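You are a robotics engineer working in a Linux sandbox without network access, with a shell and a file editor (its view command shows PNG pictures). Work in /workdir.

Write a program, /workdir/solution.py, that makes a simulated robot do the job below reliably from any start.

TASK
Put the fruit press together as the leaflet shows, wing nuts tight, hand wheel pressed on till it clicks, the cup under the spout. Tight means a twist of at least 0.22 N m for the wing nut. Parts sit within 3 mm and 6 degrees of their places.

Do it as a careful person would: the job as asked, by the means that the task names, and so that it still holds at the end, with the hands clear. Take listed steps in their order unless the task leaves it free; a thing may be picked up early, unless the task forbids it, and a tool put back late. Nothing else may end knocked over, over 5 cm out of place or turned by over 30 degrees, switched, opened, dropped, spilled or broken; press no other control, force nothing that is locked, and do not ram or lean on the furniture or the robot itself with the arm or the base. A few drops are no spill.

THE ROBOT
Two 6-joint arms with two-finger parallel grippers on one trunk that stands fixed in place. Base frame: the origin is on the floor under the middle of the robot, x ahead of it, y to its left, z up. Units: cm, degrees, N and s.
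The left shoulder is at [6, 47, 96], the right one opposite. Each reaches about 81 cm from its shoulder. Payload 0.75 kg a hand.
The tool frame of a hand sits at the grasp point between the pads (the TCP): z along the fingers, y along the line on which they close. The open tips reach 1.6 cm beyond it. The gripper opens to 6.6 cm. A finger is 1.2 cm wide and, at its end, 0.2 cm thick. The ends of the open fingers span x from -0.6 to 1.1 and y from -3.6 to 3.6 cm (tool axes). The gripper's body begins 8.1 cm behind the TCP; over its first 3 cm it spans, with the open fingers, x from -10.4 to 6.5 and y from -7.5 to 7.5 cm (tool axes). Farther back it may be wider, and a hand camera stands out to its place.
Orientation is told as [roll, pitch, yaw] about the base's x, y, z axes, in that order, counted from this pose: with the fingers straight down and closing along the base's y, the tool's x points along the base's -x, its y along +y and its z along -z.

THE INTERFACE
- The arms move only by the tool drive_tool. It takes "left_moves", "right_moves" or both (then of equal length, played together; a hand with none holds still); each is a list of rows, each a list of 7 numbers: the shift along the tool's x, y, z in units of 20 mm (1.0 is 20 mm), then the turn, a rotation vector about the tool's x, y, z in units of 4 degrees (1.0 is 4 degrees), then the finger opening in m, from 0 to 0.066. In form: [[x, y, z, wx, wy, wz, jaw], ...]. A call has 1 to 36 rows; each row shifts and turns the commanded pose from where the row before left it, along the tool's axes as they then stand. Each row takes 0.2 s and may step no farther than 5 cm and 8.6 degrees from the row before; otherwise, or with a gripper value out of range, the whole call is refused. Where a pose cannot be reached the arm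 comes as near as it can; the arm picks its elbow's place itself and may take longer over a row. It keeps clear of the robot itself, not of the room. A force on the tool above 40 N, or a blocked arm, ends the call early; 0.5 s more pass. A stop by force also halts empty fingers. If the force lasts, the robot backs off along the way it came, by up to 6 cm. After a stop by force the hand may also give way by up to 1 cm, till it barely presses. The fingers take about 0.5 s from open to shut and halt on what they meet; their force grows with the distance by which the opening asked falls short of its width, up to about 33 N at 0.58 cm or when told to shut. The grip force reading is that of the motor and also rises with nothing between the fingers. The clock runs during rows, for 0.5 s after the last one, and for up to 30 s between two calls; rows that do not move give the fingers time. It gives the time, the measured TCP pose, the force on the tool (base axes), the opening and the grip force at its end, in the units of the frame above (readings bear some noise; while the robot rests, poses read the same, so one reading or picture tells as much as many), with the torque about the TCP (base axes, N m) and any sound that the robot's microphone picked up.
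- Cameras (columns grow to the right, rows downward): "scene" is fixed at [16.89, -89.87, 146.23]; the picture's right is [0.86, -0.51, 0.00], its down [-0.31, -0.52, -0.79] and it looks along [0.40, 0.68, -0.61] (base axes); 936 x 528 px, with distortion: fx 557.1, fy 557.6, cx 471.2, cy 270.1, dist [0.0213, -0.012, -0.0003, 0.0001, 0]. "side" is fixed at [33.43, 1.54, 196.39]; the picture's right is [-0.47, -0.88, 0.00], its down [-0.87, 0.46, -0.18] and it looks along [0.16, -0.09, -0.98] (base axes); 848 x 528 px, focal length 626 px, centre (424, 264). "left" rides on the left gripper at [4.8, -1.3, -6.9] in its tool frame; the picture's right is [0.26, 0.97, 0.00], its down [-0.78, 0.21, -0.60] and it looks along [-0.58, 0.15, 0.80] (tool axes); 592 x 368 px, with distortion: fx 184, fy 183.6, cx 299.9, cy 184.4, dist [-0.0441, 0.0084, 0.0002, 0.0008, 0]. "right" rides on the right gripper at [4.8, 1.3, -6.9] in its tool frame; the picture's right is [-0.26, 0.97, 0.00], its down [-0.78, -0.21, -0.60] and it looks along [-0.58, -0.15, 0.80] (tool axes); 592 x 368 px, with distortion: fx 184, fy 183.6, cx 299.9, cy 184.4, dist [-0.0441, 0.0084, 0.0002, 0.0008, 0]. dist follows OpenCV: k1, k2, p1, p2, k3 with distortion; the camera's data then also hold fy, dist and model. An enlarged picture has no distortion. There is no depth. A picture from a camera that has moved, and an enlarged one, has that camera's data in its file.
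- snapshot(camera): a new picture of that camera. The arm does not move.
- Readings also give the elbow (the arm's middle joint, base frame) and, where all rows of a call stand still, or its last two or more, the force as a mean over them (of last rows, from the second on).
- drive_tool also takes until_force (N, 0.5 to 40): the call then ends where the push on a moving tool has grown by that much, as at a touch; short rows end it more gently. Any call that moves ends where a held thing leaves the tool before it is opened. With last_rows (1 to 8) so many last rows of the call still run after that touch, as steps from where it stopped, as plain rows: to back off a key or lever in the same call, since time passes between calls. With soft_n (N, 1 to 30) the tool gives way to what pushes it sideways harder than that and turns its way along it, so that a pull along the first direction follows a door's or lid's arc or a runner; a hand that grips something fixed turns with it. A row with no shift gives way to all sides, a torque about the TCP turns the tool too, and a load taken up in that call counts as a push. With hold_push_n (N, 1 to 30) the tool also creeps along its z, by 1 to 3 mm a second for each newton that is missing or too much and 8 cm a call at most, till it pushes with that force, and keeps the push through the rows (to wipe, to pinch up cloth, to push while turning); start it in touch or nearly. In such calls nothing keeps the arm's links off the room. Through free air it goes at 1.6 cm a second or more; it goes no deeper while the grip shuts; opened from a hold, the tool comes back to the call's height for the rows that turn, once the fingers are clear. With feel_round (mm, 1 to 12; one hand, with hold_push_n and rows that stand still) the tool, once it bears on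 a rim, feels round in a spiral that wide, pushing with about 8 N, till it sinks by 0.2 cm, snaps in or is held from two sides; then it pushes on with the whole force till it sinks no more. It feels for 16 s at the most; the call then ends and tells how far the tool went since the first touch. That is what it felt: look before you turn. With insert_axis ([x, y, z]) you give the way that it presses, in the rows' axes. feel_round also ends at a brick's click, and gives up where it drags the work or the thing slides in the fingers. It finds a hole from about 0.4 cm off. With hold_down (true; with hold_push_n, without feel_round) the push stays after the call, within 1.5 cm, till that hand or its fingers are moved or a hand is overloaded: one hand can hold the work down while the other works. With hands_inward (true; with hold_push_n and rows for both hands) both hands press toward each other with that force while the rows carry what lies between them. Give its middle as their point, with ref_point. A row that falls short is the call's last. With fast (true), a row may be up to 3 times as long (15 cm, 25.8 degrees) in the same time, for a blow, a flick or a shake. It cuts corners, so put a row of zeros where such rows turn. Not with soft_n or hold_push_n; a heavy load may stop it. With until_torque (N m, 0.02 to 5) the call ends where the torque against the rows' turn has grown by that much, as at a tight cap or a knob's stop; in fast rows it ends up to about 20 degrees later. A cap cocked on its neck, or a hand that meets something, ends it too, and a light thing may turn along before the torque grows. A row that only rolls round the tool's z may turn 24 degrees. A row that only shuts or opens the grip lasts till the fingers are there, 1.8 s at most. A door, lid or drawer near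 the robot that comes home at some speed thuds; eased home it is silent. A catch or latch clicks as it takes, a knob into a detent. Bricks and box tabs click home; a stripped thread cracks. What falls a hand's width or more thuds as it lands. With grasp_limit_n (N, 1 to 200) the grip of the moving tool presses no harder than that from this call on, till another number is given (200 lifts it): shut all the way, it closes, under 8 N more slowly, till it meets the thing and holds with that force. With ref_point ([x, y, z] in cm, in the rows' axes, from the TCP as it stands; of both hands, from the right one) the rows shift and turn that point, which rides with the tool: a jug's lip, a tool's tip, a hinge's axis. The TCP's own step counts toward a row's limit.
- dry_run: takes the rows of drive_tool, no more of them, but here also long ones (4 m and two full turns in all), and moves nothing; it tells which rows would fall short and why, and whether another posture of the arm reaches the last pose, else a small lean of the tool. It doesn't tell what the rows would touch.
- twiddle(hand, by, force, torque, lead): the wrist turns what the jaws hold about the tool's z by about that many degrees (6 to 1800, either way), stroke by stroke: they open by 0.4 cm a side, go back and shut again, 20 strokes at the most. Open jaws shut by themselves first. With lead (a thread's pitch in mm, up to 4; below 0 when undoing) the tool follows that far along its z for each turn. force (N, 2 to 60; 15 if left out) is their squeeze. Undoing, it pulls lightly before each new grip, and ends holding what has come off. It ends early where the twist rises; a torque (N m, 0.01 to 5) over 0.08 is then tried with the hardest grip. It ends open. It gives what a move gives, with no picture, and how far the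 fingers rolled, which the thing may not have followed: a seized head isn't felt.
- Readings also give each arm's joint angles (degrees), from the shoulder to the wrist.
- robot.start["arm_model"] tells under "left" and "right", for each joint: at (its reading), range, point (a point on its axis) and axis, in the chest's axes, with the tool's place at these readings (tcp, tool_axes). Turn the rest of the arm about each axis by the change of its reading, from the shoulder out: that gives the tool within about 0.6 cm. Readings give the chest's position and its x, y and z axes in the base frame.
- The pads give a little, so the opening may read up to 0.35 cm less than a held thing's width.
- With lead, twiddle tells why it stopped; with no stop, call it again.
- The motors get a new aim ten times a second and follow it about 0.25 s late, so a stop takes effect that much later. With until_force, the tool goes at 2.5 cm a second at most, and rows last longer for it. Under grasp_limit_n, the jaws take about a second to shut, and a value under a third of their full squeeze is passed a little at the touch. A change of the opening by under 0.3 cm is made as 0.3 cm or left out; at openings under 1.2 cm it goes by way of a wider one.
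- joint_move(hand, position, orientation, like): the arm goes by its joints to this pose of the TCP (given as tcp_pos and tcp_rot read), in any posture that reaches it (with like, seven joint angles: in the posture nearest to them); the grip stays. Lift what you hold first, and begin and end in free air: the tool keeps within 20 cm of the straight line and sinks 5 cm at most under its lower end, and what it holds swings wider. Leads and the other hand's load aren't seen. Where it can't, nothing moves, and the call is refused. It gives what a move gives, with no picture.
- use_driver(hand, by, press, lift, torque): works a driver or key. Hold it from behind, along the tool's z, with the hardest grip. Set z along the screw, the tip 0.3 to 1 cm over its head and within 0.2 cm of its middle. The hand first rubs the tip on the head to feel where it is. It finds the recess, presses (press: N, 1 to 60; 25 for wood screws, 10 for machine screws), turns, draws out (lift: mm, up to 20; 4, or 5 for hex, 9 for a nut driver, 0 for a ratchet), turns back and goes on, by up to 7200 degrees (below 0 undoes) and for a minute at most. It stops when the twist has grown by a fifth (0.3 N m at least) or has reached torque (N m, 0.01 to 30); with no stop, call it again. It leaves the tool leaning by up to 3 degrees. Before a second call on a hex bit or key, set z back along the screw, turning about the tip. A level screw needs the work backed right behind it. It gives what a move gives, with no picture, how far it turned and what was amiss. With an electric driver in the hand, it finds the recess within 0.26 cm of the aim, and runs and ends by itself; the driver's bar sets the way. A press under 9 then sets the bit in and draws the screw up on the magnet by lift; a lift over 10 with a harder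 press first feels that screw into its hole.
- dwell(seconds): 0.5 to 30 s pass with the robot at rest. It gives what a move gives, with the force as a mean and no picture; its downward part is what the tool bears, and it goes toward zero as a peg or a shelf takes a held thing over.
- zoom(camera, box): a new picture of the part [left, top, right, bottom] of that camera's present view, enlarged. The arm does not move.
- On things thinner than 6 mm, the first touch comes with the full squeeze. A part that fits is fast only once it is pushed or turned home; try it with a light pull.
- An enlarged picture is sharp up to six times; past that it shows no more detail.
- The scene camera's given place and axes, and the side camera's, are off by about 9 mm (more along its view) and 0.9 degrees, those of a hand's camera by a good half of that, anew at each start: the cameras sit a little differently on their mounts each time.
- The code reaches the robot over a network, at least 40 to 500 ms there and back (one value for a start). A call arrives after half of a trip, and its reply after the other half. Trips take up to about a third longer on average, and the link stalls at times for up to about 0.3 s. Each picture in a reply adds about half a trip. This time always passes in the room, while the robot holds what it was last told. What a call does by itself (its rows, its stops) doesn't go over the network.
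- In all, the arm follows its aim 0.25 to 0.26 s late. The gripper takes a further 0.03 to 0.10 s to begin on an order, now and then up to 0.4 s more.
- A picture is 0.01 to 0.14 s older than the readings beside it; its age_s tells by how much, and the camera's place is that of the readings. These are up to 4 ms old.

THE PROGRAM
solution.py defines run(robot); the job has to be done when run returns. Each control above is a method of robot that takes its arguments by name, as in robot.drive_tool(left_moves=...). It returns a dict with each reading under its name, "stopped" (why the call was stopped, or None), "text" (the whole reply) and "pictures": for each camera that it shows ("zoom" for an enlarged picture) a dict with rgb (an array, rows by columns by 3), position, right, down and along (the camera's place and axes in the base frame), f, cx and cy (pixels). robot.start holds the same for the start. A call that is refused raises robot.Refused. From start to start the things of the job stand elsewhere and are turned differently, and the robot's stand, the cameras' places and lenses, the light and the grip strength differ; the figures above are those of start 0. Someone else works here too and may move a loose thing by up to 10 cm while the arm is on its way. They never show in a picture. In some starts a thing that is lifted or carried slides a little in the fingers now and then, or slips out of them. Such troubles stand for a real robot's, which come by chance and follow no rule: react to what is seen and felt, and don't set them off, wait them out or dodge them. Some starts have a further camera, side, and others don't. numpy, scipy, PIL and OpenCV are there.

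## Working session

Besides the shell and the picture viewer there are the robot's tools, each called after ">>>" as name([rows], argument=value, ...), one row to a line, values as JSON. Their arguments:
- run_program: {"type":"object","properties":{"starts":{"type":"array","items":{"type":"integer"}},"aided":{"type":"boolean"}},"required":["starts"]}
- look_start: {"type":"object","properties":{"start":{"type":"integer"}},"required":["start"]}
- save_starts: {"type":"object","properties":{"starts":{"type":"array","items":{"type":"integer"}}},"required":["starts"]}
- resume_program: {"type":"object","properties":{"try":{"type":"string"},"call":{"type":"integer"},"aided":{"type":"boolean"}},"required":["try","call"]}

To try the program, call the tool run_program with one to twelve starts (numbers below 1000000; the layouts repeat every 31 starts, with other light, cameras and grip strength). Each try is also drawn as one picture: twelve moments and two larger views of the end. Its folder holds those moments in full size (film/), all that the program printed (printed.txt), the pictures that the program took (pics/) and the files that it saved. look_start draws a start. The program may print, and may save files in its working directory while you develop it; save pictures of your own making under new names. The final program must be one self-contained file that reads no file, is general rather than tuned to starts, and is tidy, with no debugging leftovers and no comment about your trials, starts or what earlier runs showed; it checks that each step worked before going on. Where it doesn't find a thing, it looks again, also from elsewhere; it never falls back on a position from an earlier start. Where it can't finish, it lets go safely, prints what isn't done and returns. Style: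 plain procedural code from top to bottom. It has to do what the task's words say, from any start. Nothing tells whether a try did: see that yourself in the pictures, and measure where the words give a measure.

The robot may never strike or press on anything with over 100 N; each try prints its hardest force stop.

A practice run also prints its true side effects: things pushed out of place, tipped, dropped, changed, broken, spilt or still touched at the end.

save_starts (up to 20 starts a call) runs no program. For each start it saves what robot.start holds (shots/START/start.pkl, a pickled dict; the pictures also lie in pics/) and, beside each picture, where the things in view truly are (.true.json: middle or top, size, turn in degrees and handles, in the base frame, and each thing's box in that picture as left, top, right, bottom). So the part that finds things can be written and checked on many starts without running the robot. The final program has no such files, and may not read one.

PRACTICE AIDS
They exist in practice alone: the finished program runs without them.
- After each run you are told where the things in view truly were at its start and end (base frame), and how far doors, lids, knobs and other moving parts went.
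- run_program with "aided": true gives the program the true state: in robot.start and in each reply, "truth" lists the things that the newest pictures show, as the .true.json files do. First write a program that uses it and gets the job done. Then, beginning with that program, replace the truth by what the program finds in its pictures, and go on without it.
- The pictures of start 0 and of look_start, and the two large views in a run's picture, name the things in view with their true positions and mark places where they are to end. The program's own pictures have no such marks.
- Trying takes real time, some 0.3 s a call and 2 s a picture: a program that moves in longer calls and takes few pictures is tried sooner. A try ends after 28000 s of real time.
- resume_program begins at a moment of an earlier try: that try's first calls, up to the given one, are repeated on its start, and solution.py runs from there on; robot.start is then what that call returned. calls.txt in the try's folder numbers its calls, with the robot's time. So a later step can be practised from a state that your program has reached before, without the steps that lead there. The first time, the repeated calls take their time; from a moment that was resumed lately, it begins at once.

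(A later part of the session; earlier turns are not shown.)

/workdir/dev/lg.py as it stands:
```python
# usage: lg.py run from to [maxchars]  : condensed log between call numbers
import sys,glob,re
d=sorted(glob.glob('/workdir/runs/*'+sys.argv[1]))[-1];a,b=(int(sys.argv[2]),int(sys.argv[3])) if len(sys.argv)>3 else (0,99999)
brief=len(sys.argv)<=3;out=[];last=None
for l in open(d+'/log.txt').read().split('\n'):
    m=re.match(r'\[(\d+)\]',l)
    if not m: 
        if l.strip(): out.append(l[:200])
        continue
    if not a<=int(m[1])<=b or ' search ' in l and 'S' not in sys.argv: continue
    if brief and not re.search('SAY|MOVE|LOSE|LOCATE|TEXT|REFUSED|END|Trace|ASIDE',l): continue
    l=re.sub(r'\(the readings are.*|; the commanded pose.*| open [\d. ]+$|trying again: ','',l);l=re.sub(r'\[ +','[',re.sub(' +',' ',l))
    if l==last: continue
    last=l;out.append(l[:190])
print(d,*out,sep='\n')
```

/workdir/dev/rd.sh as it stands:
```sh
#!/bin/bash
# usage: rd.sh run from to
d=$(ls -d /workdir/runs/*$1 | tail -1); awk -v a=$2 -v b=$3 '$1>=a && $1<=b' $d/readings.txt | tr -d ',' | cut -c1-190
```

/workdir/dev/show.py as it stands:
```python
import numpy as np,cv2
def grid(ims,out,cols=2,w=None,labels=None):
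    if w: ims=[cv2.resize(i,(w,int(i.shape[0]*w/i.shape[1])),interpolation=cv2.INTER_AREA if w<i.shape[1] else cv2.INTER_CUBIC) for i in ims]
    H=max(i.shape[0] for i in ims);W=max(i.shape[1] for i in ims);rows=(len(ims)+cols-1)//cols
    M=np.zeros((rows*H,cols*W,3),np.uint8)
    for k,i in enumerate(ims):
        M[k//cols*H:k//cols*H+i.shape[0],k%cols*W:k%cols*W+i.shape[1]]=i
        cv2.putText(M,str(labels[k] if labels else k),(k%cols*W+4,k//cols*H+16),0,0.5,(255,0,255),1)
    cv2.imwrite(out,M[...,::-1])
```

```bash
cd /workdir/dev; python lg.py 054_start199 | cut -c1-170 | awk -F'[][]' '$2>450 || NR==1' | head -70
```

```text
/workdir/runs/054_start199
[453] LOSE stave [54.49 -5.22 79.53]
[453] SAY the stave is not where it was put
[564] PEER LOCATE stave True [49.91 20.92 74.77]
[564] LOCATE stave True [49.91 20.92 74.77]
[564] MOVE stave right 42^ cost 2.7 [49.6 -28.81] direct askew [0. 0.1] gc 0.9
[628] MOVE stave right 42 cost 2.3 [50.37 -23.66] direct askew [0. 0.1] gc 0.9
[682] MOVE stave left 42 cost 2.4 [50.41 33.67] direct askew [0. 0.1] gc 0.9
[748] MOVE stave left 90w cost 8.1 [50.52 28.47] direct askew [2. 4.] gc 3.0
[782] TEXT drive_tool None heard: thud
[786] TEXT drive_tool None left hand out of reach, approached as far as the arm can: row 1 (row 1: the arm can't take that pose from this posture; short by 0.0 cm and 4.0
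[786] SAY the arm met something on its way
[799] MOVE stave left 33 cost 5.0 [49.88 20.94] direct askew [2.4 4.1] gc 0.7
[814] LOSE stave [49.78 21.55 74.92]
[814] SAY the fingers missed the stave
[826] LOCATE stave True [51. 41.3 74.49]
[826] MOVE stave left 74w cost 20.9 [51. 41.3] relay [38.92 28. ] askew [0. 0.] gc 2.8
[839] SAY the fingers did not get round the stave
[841] MOVE stave left 58w cost 23.2 [51. 41.29] direct askew [5. 5.] gc 3.7
[856] SAY the fingers did not get round the stave
[858] MOVE stave left 90w cost 23.3 [51.01 41.02] relay [34.92 -18. ] askew [0. 0.] gc 2.5
[872] SAY the fingers did not get round the stave
[874] MOVE stave left 82w cost 29.8 [50.48 40.96] relay [34.92 -6. ] askew [0. 0.] gc 3.2
[893] LOSE stave [50.2 41.14 74.64]
[893] SAY the fingers missed the stave
[953] LOCATE stave True [43.74 -6.4 74.5 ]
[953] MOVE stave right 74w cost 16.7 [43.74 -6.4 ] direct askew [2. 3.9] gc 3.4
[968] TEXT drive_tool stopped in row 2 (right hand): the force on the tool passed its limit at 40 N 
[968] SAY the arm met something on its way
[970] MOVE stave right 66w^ cost 20.5 [43.71 -6.41] direct askew [2. 3.9] gc 3.5
[1010] MOVE hoop right 32 cost 6.6 [65.56 -29.65] direct askew [0. 0.1] gc 0.7
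[1049] MOVE sleeve left 24 cost 1.6 [39.56 12.27] direct askew [0. 0.1] gc 0.5
[1082] MOVE sleeve left 66 cost 3.7 [42.9 20.01] direct askew [0. 0.1] gc 1.5
[1120] MOVE yoke left 42 cost 1.6 [63.8 30.68] direct askew [0. 0.1] gc 0.9
[1162] MOVE nut left 90w cost 3.4 [55.23 47.14] direct askew [0. 0.1] gc 0.0
[1302] TEXT drive_tool stopped in row 5 (left hand): the held thing left the tool
[1315] TEXT drive_tool stopped in row 3 (left hand): the held thing left the tool
[1337] MOVE nut right 80w cost 4.2 [50.52 -13.11] direct askew [0. 0.1] gc 0.2
[1464] TEXT drive_tool stopped in row 4 (right hand): the held thing left the tool
[1483] TEXT drive_tool stopped in row 1 (right hand): the held thing left the tool
[1521] MOVE wheel right 50 cost 2.2 [34.19 -48.68] direct askew [0. 0.2] gc 1.1
[1533] TEXT drive_tool None right hand out of reach, approached as far as the arm can: row 1 (row 1: the arm would meet the robot's body; short by 0.3 cm and 1.0 degrees)
[1533] SAY the arm met something on its way
[1535] MOVE wheel right 50 cost 3.2 [34.18 -48.68] direct askew [0. 0.2] gc 1.1
[1574] TEXT drive_tool None heard: snap
[1585] MOVE cup right 24w^ cost 1.5 [38.91 -12.24] direct askew [0. 0.1] gc 0.5
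[1617] END real 5448 cpu 1094
```

```bash
cd /workdir/dev; python lg.py 054_start199 400 456 | cut -c1-170; python lg.py 054_start199 564 800 | grep -v misfit | cut -c1-170; ./rd.sh 054_start199 436 452 | cut -c1-170
```

```text
/workdir/runs/054_start199
[408] held 0.89 [-0.16 0.24 -0.07 -0.56 -0.24 0.34]
[415] misfit right stave 52 q0.41 s2.4 [-0.22 0.03 0.27 -0. -2.05 0.45]
[415] seat look True right doubt [0.01 0.43 -0.03] err[0.93 -0.1 0.37] tilt 5/12
[421] misfit scene stave 143 q0.43 s6.0 [0.56 0.09 -0.36 0.08 -2.09 -0.02]
[421] seat look True scene right doubt [-0.01 -0.01 -0.05] err[1.01 0.22 -0.57] tilt 13/3
[424] peck True [-0.04 0.02 -0.68]
[428] lower False [-0.74 -0.54 -0.36] [2.5, 3.7, 13.4]
[433] misfit scene stave 154 q0.17 s3.7 [0.5 0.03 0.2 0.21 -4.59 0.65]
[433] seat look True scene right doubt [-0.11 -0.03 -0. ] err[1.13 0.21 -0.72] tilt 18/4
[436] misfit left stave 110 q0.27 s1.3 [-0.04 -0.01 0.07 -0.07 0.29 0.04]
[436] misfit left stave 110 q0.45 s4.0 [1.91 0.06 0.88 -0.61 -4. -0.67]
[436] seat look False left doubt [-1.53 -0.07 -0.15] err[1.08 0.24 -0.7 ] tilt 18/4
[439] seat look True left doubt [-0.04 0.21 0.09] err[2.85 0.23 0.33] tilt 18/6
[441] peck True [-0.31 0.3 -0.65]
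[442] lower True [-0.25 0.24 -0.11] [4.4, 4.2, 8.4]
[450] misfit scene stave 173 q0.35 s4.3 [0.71 0.22 -0. -0.45 3.42 -1.94]
[450] misfit left stave 137 q0.36 s4.5 [-0.21 -0.02 -0.09 0.16 -0.88 2.43]
[450] misfit side stave 37 q0.18 s1.2 [-0.05 0.02 -0.02 0.17 -0.55 0.85]
[450] misfit scene stave 173 q0.23 s3.3 [0.8 -0.84 0.34 5.09 4.96 18.7 ]
[450] misfit right stave 180 q0.45 s1.7 [0.64 0.14 0.23 -1.43 4.03 -5.32]
[450] misfit left stave 137 q0.42 s1.8 [-0.24 0.2 0.14 -4.46 -2.52 13.44]
[453] misfit right stave 127 q0.40 s4.7 [0.39 -0.66 -0.14 3.53 1.35 3.14]
[453] misfit right stave 127 q0.44 s1.8 [0.63 -0.6 -0.01 1.98 3.65 6.16]
[453] LOSE stave [54.49 -5.22 79.53]
[453] SAY the stave is not where it was put
/workdir/runs/054_start199
[564] PEER LOCATE stave True [49.91 20.92 74.77]
[564] LOCATE stave True [49.91 20.92 74.77]
[564] MOVE stave right 42^ cost 2.7 [49.6 -28.81] direct askew [0. 0.1] gc 0.9
[576] held 0.89 [0.01 -0.09 -0.03 0. 0.14 0.3 ]
[583] seat look True right doubt [-0.01 -0.1 -0. ] err[-0.04 0.01 -0.11] tilt 1/1
[589] seat look True scene right doubt [-0.01 0.02 0.01] err[-0.04 -0.06 -0.02] tilt 0/1
[593] peck True [-0.09 0.04 -1.65]
[594] lower False [-0.23 -0.06 -1.65] [-2.9, 0.3, 7.9]
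[599] seat look True scene right doubt [-0.01 0.02 0.01] err[-0.05 -0.02 -0. ] tilt 2/2
[602] seat look True left doubt [-0.01 0.02 0.01] err[-0.04 -0.05 -0.06] tilt 2/2
[606] peck True [0.05 0.02 -1.65]
[607] lower False [-0.09 -0.03 -1.65] [-2.9, -1.6, 6.9]
[613] seat look True scene right left doubt [-0.01 0.02 0.01] err[0.01 -0.02 -0.08] tilt 1/0
[616] peck True [0.03 0.08 -1.39]
[618] lower True [-0.03 0.14 -0.01] [-2.8, -1.9, 6.9]
[626] inspect stave [0.04 -5.66 5.57] lean 0.3 err[0.02 -0.05 -0.03] tilt 0/0
[626] == CHECKPOINT 9 install real 2071 cpu 330 mem 403
[628] MOVE stave right 42 cost 2.3 [50.37 -23.66] direct askew [0. 0.1] gc 0.9
[641] held 0.89 [0.11 0.22 -0.07 -0.2 0.14 0.28]
[647] seat look True right doubt [-0.05 -0.03 0. ] err[-0.01 -0.04 0.03] tilt 1/1
[653] seat look True scene right doubt [-0.01 -0.01 -0. ] err[-0.01 -0.08 0.01] tilt 1/1
[661] peck False [-0.04 0.02 -1.77]
[666] seat look True scene right doubt [-0.01 -0.01 -0. ] err[0.01 -0.07 -0.03] tilt 1/1
[669] seat look True left doubt [-0.01 0.01 0.01] err[0.02 -0.01 -0.01] tilt 1/1
[671] peck True [0.04 -0. -1.29]
[673] lower True [-0.07 -0.09 -0.06] [-1.7, -0.3, 6.1]
[680] inspect stave [-3.25 4.47 5.58] lean 0.2 err[0.04 -0.04 -0.02] tilt 0/0
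[680] == CHECKPOINT 10 install real 2194 cpu 340 mem 403
[682] MOVE stave left 42 cost 2.4 [50.41 33.67] direct askew [0. 0.1] gc 0.9
[695] held 0.89 [-0.05 0.02 0.04 0.11 -0.11 -0.1 ]
[701] seat look True left doubt [-0.05 0.02 -0. ] err[0.48 -0.26 -0.2 ] tilt 1/1
[707] seat look True left doubt [-0.05 0.03 0. ] err[0.46 -0.3 -0.19] tilt 0/1
[710] seat look True right doubt [-0.01 -0.04 0.02] err[0.03 0.15 -0.09] tilt 0/1
[718] peck False [0.15 -0.06 -1.81]
[725] seat look True right left doubt [-0.03 0.02 0.01] err[0.79 -0.42 -0.75] tilt 25/2
[728] seat look False right doubt [-1.19 0.85 0.01] err[0.78 -0.44 -0.82] tilt 25/2
[731] seat look False right doubt [-1.69 1.2 0.01] err[0.78 -0.45 -0.8 ] tilt 25/2
[736] peck True [0.01 0.02 -1.29]
[738] lower True [-0.45 0.58 -1.07] [1.3, -0.6, 7.9]
[746] inspect stave [-3.14 -4.65 5.42] lean 1.8 err[-3.06 0.83 -0.18] tilt 1/2
[746] == CHECKPOINT 11 install real 2328 cpu 348 mem 403
[748] MOVE stave left 90w cost 8.1 [50.52 28.47] direct askew [2. 4.] gc 3.0
[760] held 2.7 [0.05 0.04 0.02 -0.27 0.33 -0.15]
[766] seat look True left doubt [-0.13 -0.01 0.01] err[0.45 -0.01 0. ] tilt 1/2
[776] seat look True scene left side doubt [-0.01 -0.01 0.01] err[0.01 -0.03 -0.08] tilt 2/3
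[782] TEXT drive_tool None heard: thud
[782] peck True [0.26 -0.07 -0.7 ]
[784] lower True [-0.43 0.15 -0.5 ] [2.2, 1.3, 19.2]
[786] TEXT drive_tool None left hand out of reach, approached as far as the arm can: row 1 (row 1: the arm can't take that pose from this posture; short by 0.0 cm and 4.0
[786] SAY the arm met something on its way
[797] inspect stave [-5.09 1.6 5.41] lean 1.0 err[-0.05 0.13 1.91] tilt 90/1
[797] == CHECKPOINT 12 install real 2455 cpu 363 mem 403
[799] MOVE stave left 33 cost 5.0 [49.88 20.94] direct askew [2.4 4.1] gc 0.7
437 895.6 sweep<travel<watch<take_aim<thread_in<deliver l [54.09 15.03 100.05] [-32.4 -18.5 -33.6] F [-6.3 2.5 -3.6] [0.04 -0.09 -0.04] 2.37 
438 896.8 rest<watch<take_aim<thread_in<deliver<carry l [54.2 14.98 99.89] [-32.4 -18.6 -33.3] F [9.0 -4.0 2.5] [0.0 0.11 0.03] 2.37 
440 899.9 run_up<settle<thread_in<deliver<carry<install r [51.59 -3.86 90.31] [9.6 34.5 -170.9] F [0.8 1.5 1.3] [-0.03 0.09 0.0] 0.89 
441 902.5 run_up<peck<thread_in<deliver<carry r [51.9 -4.07 89.45] [10.4 35.1 -170.3] F [1.0 1.3 1.8] [-0.11 0.02 -0.01] 0.89 
442 903.6 glide<lower<thread_in<deliver<carry r [51.86 -4.03 88.91] [10.2 35.0 -170.2] F [4.4 4.2 8.4] [-0.25 0.27 -0.06] 0.89 
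443 904.8 rest<let_go<deliver<carry<install r [51.88 -4.05 88.91] [10.3 35.0 -170.1] F [2.6 3.9 -0.5] [0.01 -0.01 0.01] 0.89 
444 906.4 let_go<deliver<carry<install<fill_pockets r [51.86 -4.05 88.9] [10.2 35.0 -170.2] F [3.1 3.7 0.5] [0.01 -0.06 0.04] 2.41 
445 909.2 glide<run_back<let_go<deliver<carry<install r [49.43 -4.06 92.51] [10.4 34.7 -170.7] F [7.0 8.1 -0.1] [-0.04 0.0 0.07] 2.41 
446 910.4 rest<run_back<let_go<deliver<carry<install r [49.34 -4.13 92.4] [10.5 34.6 -170.7] F [2.4 1.3 0.2] [-0.03 -0.02 -0.05] 2.41 
451 921.1 sweep<travel<watch<inspect<sits_well r [42.74 -11.17 88.41] [-64.2 -37.2 103.2] F [2.2 4.2 -3.1] [-0.11 0.03 0.06] 2.41 
452 922.2 rest<watch<inspect<sits_well<install r [42.88 -10.95 88.59] [-64.4 -37.8 102.7] F [-2.3 -4.1 2.4] [0.03 0.11 -0.09] 2.41 
```

```bash
cd /workdir/dev; cat rv.py | head -30; python rv.py 054_start199 440 454 3 520
```

```text
# recorded looks: load_rec(path) restores the world before the look; usage: rv.py run from to [cols w] -> pics/tmp.jpg
from harness import *
from show import grid
import io
DEV.log=open('/dev/null','w');DEV.bad=False
def recs(run,a=0,b=99999,kind='*'):
    d=sorted(glob.glob('/workdir/runs/*'+run))[-1]
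    return sorted([f for f in glob.glob(d+f'/rec/*_{kind}.pkl') if a<=int(os.path.basename(f).split('_')[0])<=b],key=lambda f:int(os.path.basename(f).split('_')[0]))
def unslim(s):
    cam=next(c for c in world.cameras if c.name==s.camera);rgb=cv2.imdecode(s.png,1)
    v=G['_mv'](cam,dict(rgb=rgb,f=1,cx=0,cy=0));v.lens,v.stance,v.rgb,v.things,v.n=s.lens,s.stance,rgb,[],0;return v
def load_rec(f,views=True):
    r=Record(**U_(open(f,'rb')).load());w,r.args=U_(io.BytesIO(r.state)).load();vars(world).update(w);r.n=int(os.path.basename(f).split('_')[0]);r.name=f.split('/')[-3][9:]+':'+str(r.n)
    if views: r.views=[unslim(s) for s in r.views]
    return r
def dots(im,v,things,col):
    for t in things:
        P,D=visible_marks(t,v.camera,v.lens,v.stance,500)
        for u in project(v.lens,apply(inverse(place(v.camera,v.stance)),P)): cv2.circle(im,(int(u[0]*16),int(u[1]*16)),14,col,-1,cv2.LINE_AA,4)
if __name__=='__main__':
    ims=[];lab=[]
    for f in recs(sys.argv[1],int(sys.argv[2]),int(sys.argv[3])):
        r=load_rec(f);x0=world.x
        for v in r.views:
            if os.environ.get('K') and v.camera.name not in os.environ['K'].split(','): continue
            im=v.rgb.copy();th=[r.args[0]] if r.args[0].kind else []
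            if not os.environ.get('RAW') and f.endswith('look.pkl'):
                world.x=x0;dots(im,v,th,(255,0,255));world.x=r.after[0];dots(im,v,th,(0,255,0))
            ims.append(im);lab.append(f'{r.n} {v.camera.name} {r.stack[-2]} {r.result}')
    grid(ims[:12],'/workdir/pics/tmp.jpg',cols=int(sys.argv[4]) if len(sys.argv)>4 else 3,w=int(sys.argv[5]) if len(sys.argv)>5 else 500,labels=lab[:12])
```

View /workdir/pics/tmp.jpg

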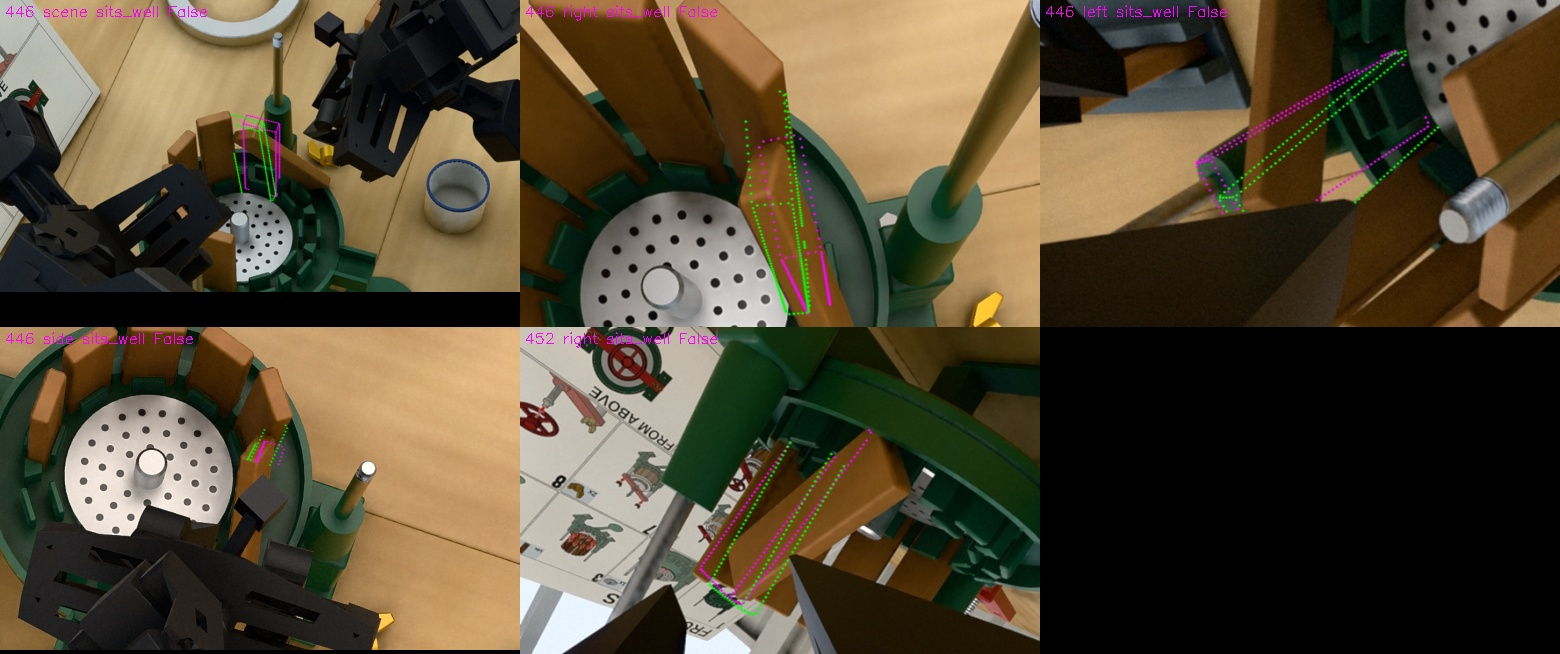

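```bash
cd /workdir/dev; python lg.py 054_start199 390 415 | cut -c1-170; python rv.py 054_start199 408 439 4 400; cp ../pics/tmp.jpg ../pics/tmp1.jpg;  python rv.py 054_start199 695 732 4 400; cat src/f_vision.py
```

```text
/workdir/runs/054_start199
[394] inspect stave [0.04 5.57 5.55] lean 0.5 err[0.04 -0.07 -0.05] tilt 1/0
[394] == CHECKPOINT 8 install real 1471 cpu 224 mem 333
[396] MOVE stave right 42^ cost 2.5 [47.3 -44.24] direct askew [0. 0.1] gc 0.9
[408] held 0.89 [-0.16 0.24 -0.07 -0.56 -0.24 0.34]
[415] misfit right stave 52 q0.41 s2.4 [-0.22 0.03 0.27 -0. -2.05 0.45]
[415] seat look True right doubt [0.01 0.43 -0.03] err[0.93 -0.1 0.37] tilt 5/12


# ---------------------------------------------------------------- fitting models to pictures

def present_stance():
    return {arm.name: (arm.q, arm.opening) for arm in world.arms}


def make_view(camera, picture):
    """The picture as brightness and two colour contrasts, with the robot's stance when it was taken."""
    mix = np.array([[1 / 3, 1 / 3, 1 / 3], [1.5, -1.5, 0], [0, 1, -1]], np.float32)
    image = cv2.GaussianBlur(cv2.transform(np.log(picture['rgb'].astype(np.float32) + 16), mix), (0, 0), 0.8)
    return Record(camera=camera, lens=lens_of(picture), image=image, stance=present_stance(), maps={})


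def project(lens, points):
    """Pixels of points in the camera's frame."""
    xy = points[..., :2] / np.maximum(points[..., 2:], 0.3)
    if lens.dist is not None:
        k1, k2, p1, p2, _ = lens.dist
        x, y = xy[..., 0], xy[..., 1]
        r2 = np.minimum(x * x + y * y, 9)
        g = 1 + k1 * r2 + k2 * r2 * r2
        xy = np.stack([x * g + 2 * p1 * x * y + p2 * (r2 + 2 * x * x), y * g + p1 * (r2 + 2 * y * y) + 2 * p2 * x * y], -1)
    return xy * lens.f + lens.centre


def in_picture(lens, points):
    uv = project(lens, points)
    return np.all((uv > 3) & (uv < lens.size - 4), -1) & (points[..., 2] > 1)


def sample(image, uv):
    uv = uv.astype(np.float32)
    return cv2.remap(image, uv[..., 0], uv[..., 1], cv2.INTER_LINEAR)


def screens(camera, stance, but=None):
    """All that may stand in the camera's line of sight."""
    shapes = shapes_of([thing for thing in world.things if thing is not but], stance)
    for arm in world.arms:
        own = arm_shapes(arm, true_joints(arm, stance), stance[arm.name][1])
        shapes += own[but is arm.fingers:1 if camera.hand is arm else None]
    return shapes


def rounded(points, along, eye):
    """A stave's edges are rounded: where one forms the outline, that lies a little farther out."""
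    across = unit(np.cross(along, eye - points))
    share = np.sum(unit(np.sign(points - STAVE.middle) * (np.abs(along) < 0.5)) * across, 1, keepdims=True)
    return points + across * STAVE_ROUNDING * (np.sign(share) - share) * (np.abs(share) > 0.707)


def visible_marks(thing, camera, lens, stance, most=350):
    """Points and directions, in the room, of the thing's marks that the camera sees."""
    kind = thing.kind or fingers(round(stance[thing.hand.name][1], 2))
    T, C = place(thing, stance), place(camera, stance)
    eye = apply(inverse(T), C[:3, 3])
    points = rounded(kind.marks[:, :3], kind.marks[:, 3:6], eye) if kind is STAVE else seen_from(kind.marks, eye)
    k = np.nonzero(in_picture(lens, apply(inverse(C) @ T, points)))[0][:3 * most]
    k = k[~blocks(kind, eye, points[k])]
    k = k[~hidden_by(screens(camera, stance, thing), C[:3, 3], apply(T, points[k]))][:most]
    return apply(T, points[k]), kind.marks[k, 3:6] @ T[:3, :3].T


def grain(view, level):
    """Edge strength times twice the edge's direction, smoothed to that level of a pyramid."""
    if ('grain', level) not in view.maps:
        if level:
            field = cv2.pyrDown(grain(view, level - 1)) * 1.6
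        else:
            gx, gy = cv2.Sobel(view.image, cv2.CV_32F, 1, 0) / 4, cv2.Sobel(view.image, cv2.CV_32F, 0, 1) / 4
            xx, xy, yy = (gx * gx).sum(2), (gx * gy).sum(2), (gy * gy).sum(2)
            field = np.dstack([yy - xx, -2 * xy]) / (xx + yy + 0.02)[..., None]
        view.maps['grain', level] = field
    return view.maps['grain', level]


def grain_match(view, level, uv, along):
    field = sample(grain(view, level), uv / 2 ** level)
    x, y = along[..., 0], along[..., 1]
    return field[..., 0] * (x * x - y * y) + field[..., 1] * 2 * x * y


def lock_on(view, uv, along, G, S, spread):
    """The likeliest nudge within the covariance S that lays the marks on edges; G takes nudges to pixels."""
    values, vectors = np.linalg.eigh(S)
    root = vectors * np.sqrt(np.maximum(values, 0))
    pixels = (G[:120] @ root).reshape(-1, 6)
    kept, width = np.zeros((1, 6)), 1.3
    while width * spread > 0.8:
        tries = kept[world.random.integers(len(kept), size=1200)] + width * world.random.normal(size=(1200, 6))
        tries[:len(kept)] = kept
        level = int(np.clip(np.log2(width * spread / 2.5), 0, 4))
        moved = uv[:120] + (tries @ pixels.T).reshape(len(tries), -1, 2)
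        score = grain_match(view, level, moved, along[:120]).mean(1) - 0.004 * np.sum(tries ** 2, 1)
        kept, width = tries[np.argsort(-score)[:20]], width * 0.5
    return root @ kept[0]


def nearest_edges(view, uv, along, reach):
    """How far across each mark the best edge within reach lies, and how clear that edge is."""
    step = max(1.0, reach / 8)
    s = np.arange(-np.ceil(reach / step) - 2, np.ceil(reach / step) + 3) * step
    across = uv[:, None] + s[:, None] * np.c_[-along[:, 1], along[:, 0]][:, None]
    profile = sum(sample(view.image, across + k * along[:, None]) for k in (-1.5, 0, 1.5)) / 3
    slope = norm(profile[:, 2:] - profile[:, :-2])
    inner = slope[:, 1:-1]
    peaks = (inner >= slope[:, :-2]) & (inner > slope[:, 2:]) & (inner > 0.05)
    merit = np.where(peaks, np.sqrt(inner) * np.exp(-(s[2:-2] / reach) ** 2), 0)
    i, j = np.arange(len(uv)), merit.argmax(1)
    a, b, c = slope[i, j], slope[i, j + 1], slope[i, j + 2]
    return s[j + 2] + step * 0.5 * (a - c) / np.minimum(a - 2 * b + c, -1e-6), peaks[i, j] * np.minimum(b / 0.2, 1)


def measure(thing, view):
    """Fit the thing's model to the view. The result is the nudge of the thing against the camera."""
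    points, directions = visible_marks(thing, view.camera, view.lens, view.stance)
    if len(points) < 15:
        return None
    centre, into = points.mean(0), inverse(place(view.camera, view.stance))
    J = sway(thing, centre, view.stance) - sway(view.camera, centre, view.stance)
    S = J @ world.P @ J.T + 1e-8 * np.eye(6)
    scale = view.lens.f[0] / np.median(apply(into, points)[:, 2])
    noise = np.hypot(0.45, 0.015 * scale)

    def linearise(nudge):
        R = rot(nudge[3:])
        levers = (points - centre) @ R.T
        local = apply(into, centre + nudge[:3] + levers)
        uv = project(view.lens, local)
        G = np.stack([project(view.lens, local + 0.01 * axis) - uv for axis in into[:3, :3].T], -1) / 0.01
        along = unit(np.einsum('nij,nj->ni', G, directions @ R.T))
        return uv, along, np.concatenate([G, np.radians(np.cross(levers[:, None], G))], -1)

    uv, along, G = linearise(np.zeros(6))
    spread = np.sqrt(np.einsum('nij,jk,nik->', G, S, G) / len(G) / 2)
    nudge = lock_on(view, uv, along, G, S, spread)
    for reach in np.array([8, 6, 5, 4, 4]) * noise:
        uv, along, G = linearise(nudge)
        offset, clear = nearest_edges(view, uv, along, reach)
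        A = G[:, 1] * along[:, :1] - G[:, 0] * along[:, 1:]
        weight = clear / (1 + (3 * offset / reach) ** 2) ** 2
        weight *= min(0.3, 25 / max(weight.sum(), 1)) / noise ** 2
        H = A.T @ (A * weight[:, None])
        gain = np.linalg.inv(np.eye(6) + H @ S)
        pull = gain @ (A.T @ (weight * (offset + A @ nudge)))
        nudge = S @ pull
    agrees = (clear > 0) & (np.abs(offset) < 2 * noise)
    return Record(J=J, pull=pull, firmness=gain @ H, nudge=nudge, surprise=np.sqrt(nudge @ pull), count=len(points), scale=min(scale, 60),
                  quality=np.mean(agrees * np.clip(2 * grain_match(view, 0, uv[None], along)[0] + 0.5, 0, 1)))


def believe(fit):
    PJ = world.P @ fit.J.T
    world.x = world.x + PJ @ fit.pull
    world.P = world.P - PJ @ fit.firmness @ PJ.T
    world.P = (world.P + world.P.T) / 2
```

View /workdir/pics/tmp1.jpg

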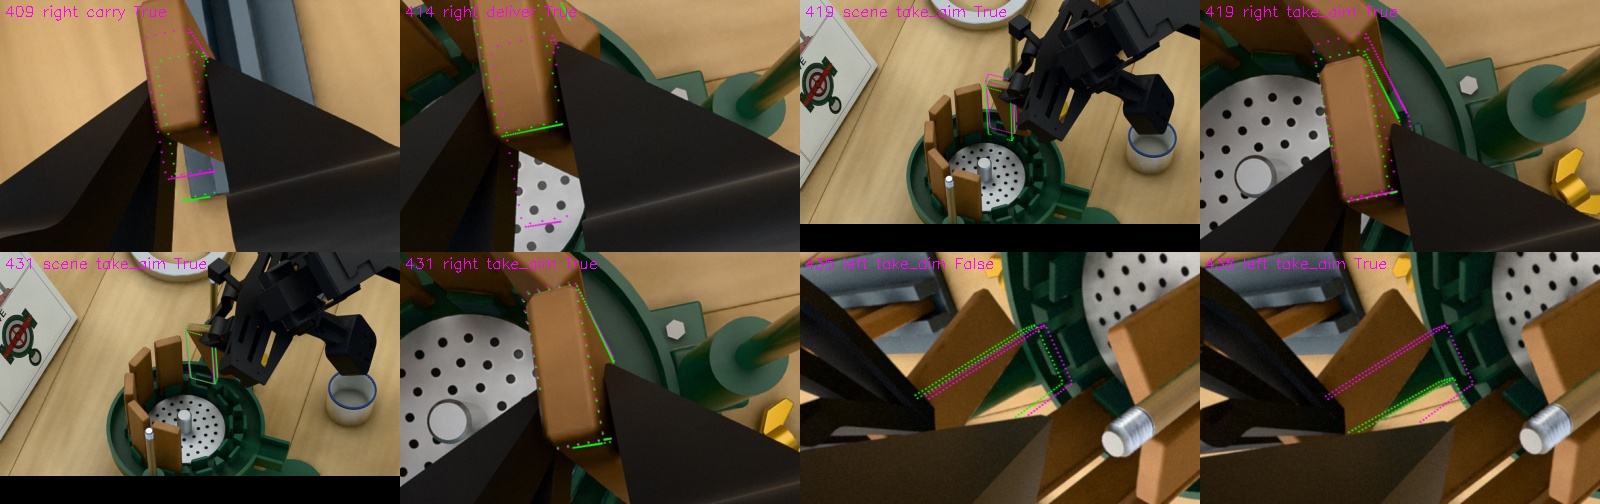

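View /workdir/pics/tmp.jpg

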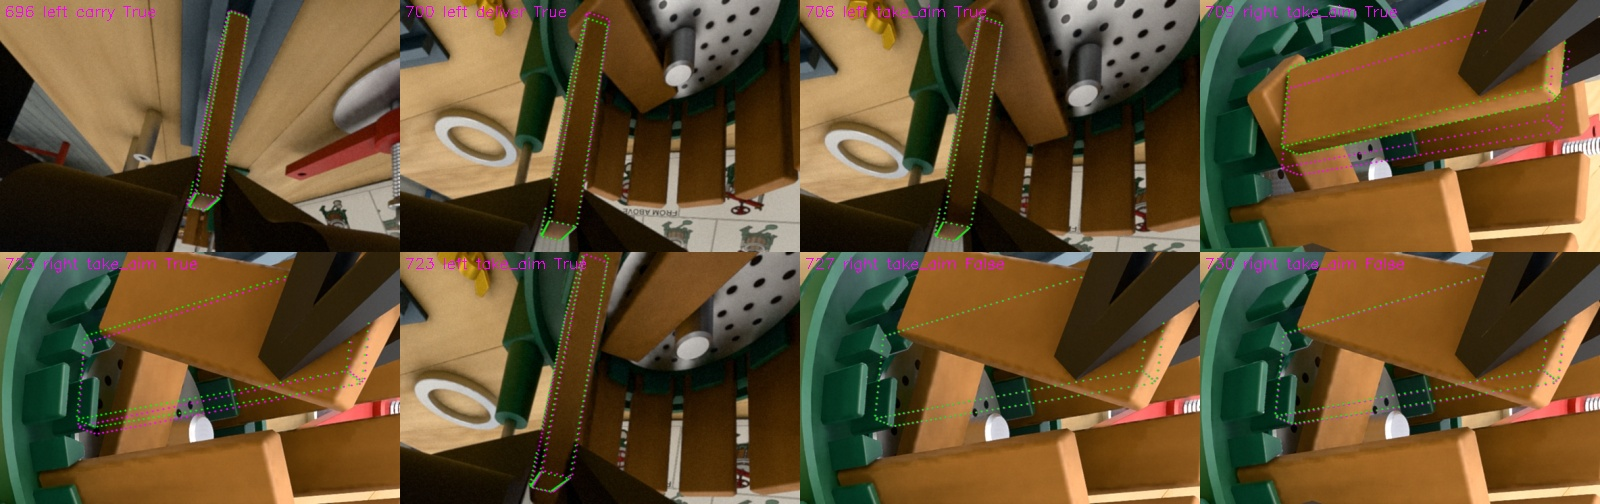

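```bash
cd /workdir/dev; for s in 191 192 195 206 208 211 213 214 215 217; do python lg.py 054_start$s | grep -v "MOVE.*direct" | grep -v "held thing left" | cut -c1-140 | sed 's/TEXT drive_tool//; s/askew.*//' | grep -v "MOVE"; done
```

```text
/workdir/runs/054_start191
[507]  None left hand out of reach, approached as far as the arm can: row 14 (row 14: the arm can't take that pose from this 
[878] LOSE nut [31.88 13.45 74.82]
[878] SAY the nut is not where it was
[883] LOCATE nut True [35.11 5.27 74.84]
[1062]  stopped in row 5 (right hand): the torque grew by the amount asked
[1112]  None heard: snap
[1193] END real 3801 cpu 301
/workdir/runs/054_start192
[255] SAY the stave did not go in
[255] PUT ASIDE
[712]  None left hand out of reach, approached as far as the arm can: row 12 (row 12: the arm can't take that pose from this 
[820]  None right hand out of reach, approached as far as the arm can: row 14 (row 14: the arm can't take that pose from this
[1015]  stopped in row 5 (left hand): the force on the tool passed its limit at 44 N 
[1092]  stopped in row 5 (left hand): the force on the tool passed its limit at 40 N 
[1121]  stopped in row 5 (left hand): the force on the tool passed its limit at 40 N 
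[1127]  stopped in row 2 (left hand): the force on the tool passed its limit at 40 N 
[1131]  stopped in row 5 (left hand): the force on the tool passed its limit at 40 N 
[1137]  stopped in row 4 (left hand): the force on the tool passed its limit at 40 N 
[1151]  stopped in row 3 (left hand): the force on the tool passed its limit at 40 N 
[1156]  stopped in row 5 (left hand): the force on the tool passed its limit at 40 N 
[1188]  stopped in row 5 (left hand): the force on the tool passed its limit at 54 N 
[1271]  stopped in row 2 (right hand): the force on the tool passed its limit at 41 N 
[1271] SAY the arm met something on its way
[1373]  stopped in row 5 (right hand): the torque grew by the amount asked
[1380] SAY the wing nut is still loose
[1419]  stopped in row 5 (right hand): the torque grew by the amount asked
[1426] SAY the wing nut is still loose
[1454] SAY the wing nut is still loose
[1481] SAY the wing nut is still loose
[1510]  stopped in row 5 (right hand): the torque grew by the amount asked
[1559]  None heard: snap
[1604] END real 4331 cpu 336
/workdir/runs/054_start195
[600] LOSE hoop [64.91 -21.69 73.96]
[600] SAY the hoop is not where it was
[607] LOCATE hoop True [57.9 -21.86 73.98]
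[621] LOSE hoop [58.73 -21.35 88.99]
[621] SAY the hoop slipped out of the fingers
[628] LOCATE hoop True [60.55 -21.63 74. ]
[757]  None left hand out of reach, approached as far as the arm can: row 12 (row 12: the arm can't take that pose from this 
[1120]  stopped in row 5 (right hand): the torque grew by the amount asked
[1170]  None heard: snap
[1226] END real 3366 cpu 311
/workdir/runs/054_start206
[449] SAY the stave did not go in
[449] PUT ASIDE
[540]  None left hand out of reach, approached as far as the arm can: row 20 (row 20: the arm can't take that pose from this 
[692] LOSE hoop [71.16 -37.58 73.99]
[692] SAY the hoop is not where it was
[698] LOCATE hoop True [65.28 -36.24 74. ]
[995]  stopped in row 5 (left hand): the force on the tool passed its limit at 40 N 
[1280]  None heard: snap
[1323] END real 3779 cpu 303
/workdir/runs/054_start208
[703]  None left hand out of reach, approached as far as the arm can: row 7 (row 7: the arm can't take that pose from this po
[886] LOSE nut [48.21 -16.36 91.68]
[886] SAY the nut slipped out of the fingers
[896] LOCATE nut True [43.12 -15.6 74. ]
[1071]  stopped in row 5 (right hand): the torque grew by the amount asked
[1119]  None heard: snap
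[1164] END real 3628 cpu 281
/workdir/runs/054_start211
[50] LOSE strainer [53.89 35.12 74.03]
[50] SAY the strainer is not where it was
[56] LOCATE strainer True [59.58 30.9 74. ]
[399]  None right hand out of reach, approached as far as the arm can: row 20 (row 20: the arm can't take that pose from this
[740]  None left hand out of reach, approached as far as the arm can: row 15 (row 15: the arm can't take that pose from this 
[1147]  stopped in row 5 (right hand): the torque grew by the amount asked
[1196]  None heard: snap
[1240] END real 3587 cpu 295
/workdir/runs/054_start213
[665] LOSE sleeve [55.51 -58.21 77.14]
[665] SAY the sleeve slipped out of the fingers
[672] LOCATE sleeve True [55.34 -57.75 74. ]
[724]  None left hand out of reach, approached as far as the arm can: row 15 (row 15: the arm can't take that pose from this 
[936]  stopped in row 5 (left hand): the force on the tool passed its limit at 40 N 
[978]  stopped in row 4 (left hand): the torque grew by the amount asked
[1243]  None heard: snap
[1283] END real 3501 cpu 273
/workdir/runs/054_start214
[327] SAY the stave did not go in
[327] PUT ASIDE
[706] LOSE cup [41.23 16.57 74.01]
[714] LOCATE cup True [36.27 14.02 73.97]
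[717]  None right hand out of reach, approached as far as the arm can: row 11 (row 11: the arm can't take that pose from this
[995]  None left hand out of reach, approached as far as the arm can: row 13 (row 13: the arm can't take that pose from this 
[1155]  stopped in row 3 (right hand): the force on the tool passed its limit at 46 N 
[1157]  stopped in row 3 (right hand): the force on the tool passed its limit at 46 N 
[1157] SAY the arm met something on its way
[1285]  None heard: snap
[1326] END real 4086 cpu 345
/workdir/runs/054_start215
[663]  None right hand out of reach, approached as far as the arm can: row 7 (row 7: the arm can't take that pose from this p
[935]  stopped in row 5 (left hand): the torque grew by the amount asked
[1112]  stopped in row 3 (right hand): the force on the tool passed its limit at 43 N 
[1112] SAY the arm met something on its way
[1140]  stopped in row 3 (right hand): the force on the tool passed its limit at 50 N 
[1188]  None heard: snap
[1242] END real 3411 cpu 279
/workdir/runs/054_start217
[79] LOSE nut [67.81 -23.55 74.85]
[79] PUT ASIDE
[109] LOCATE nut True [67.63 -23.29 74.83]
[131] LOSE nut [66.07 -29.09 74.83]
[131] PUT ASIDE
[214] SAY the stave did not go in
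[214] PUT ASIDE
[235] LOCATE nut True [66.51 -28.09 74.84]
[242] LOSE strainer [41.7 35.95 74.06]
[242] SAY the strainer is not where it was
[248] LOCATE strainer True [48.21 34.02 74. ]
[974] SAY the yoke sticks
[1152]  stopped in row 6 (left hand): the force on the tool passed its limit at 56 N 
[1164]  stopped in row 5 (left hand): the force on the tool passed its limit at 40 N 
[1176]  stopped in row 5 (left hand): the force on the tool passed its limit at 40 N 
[1211]  None left hand out of reach, approached as far as the arm can: row 5 (row 5: joint 2 at its end (1 is at the shoulder
[1381]  stopped in row 2 (right hand): the force on the tool passed its limit at 56 N 
[1392] SAY the wing nut is still loose
[1586]  None heard: snap
[1642] END real 4990 cpu 338
```

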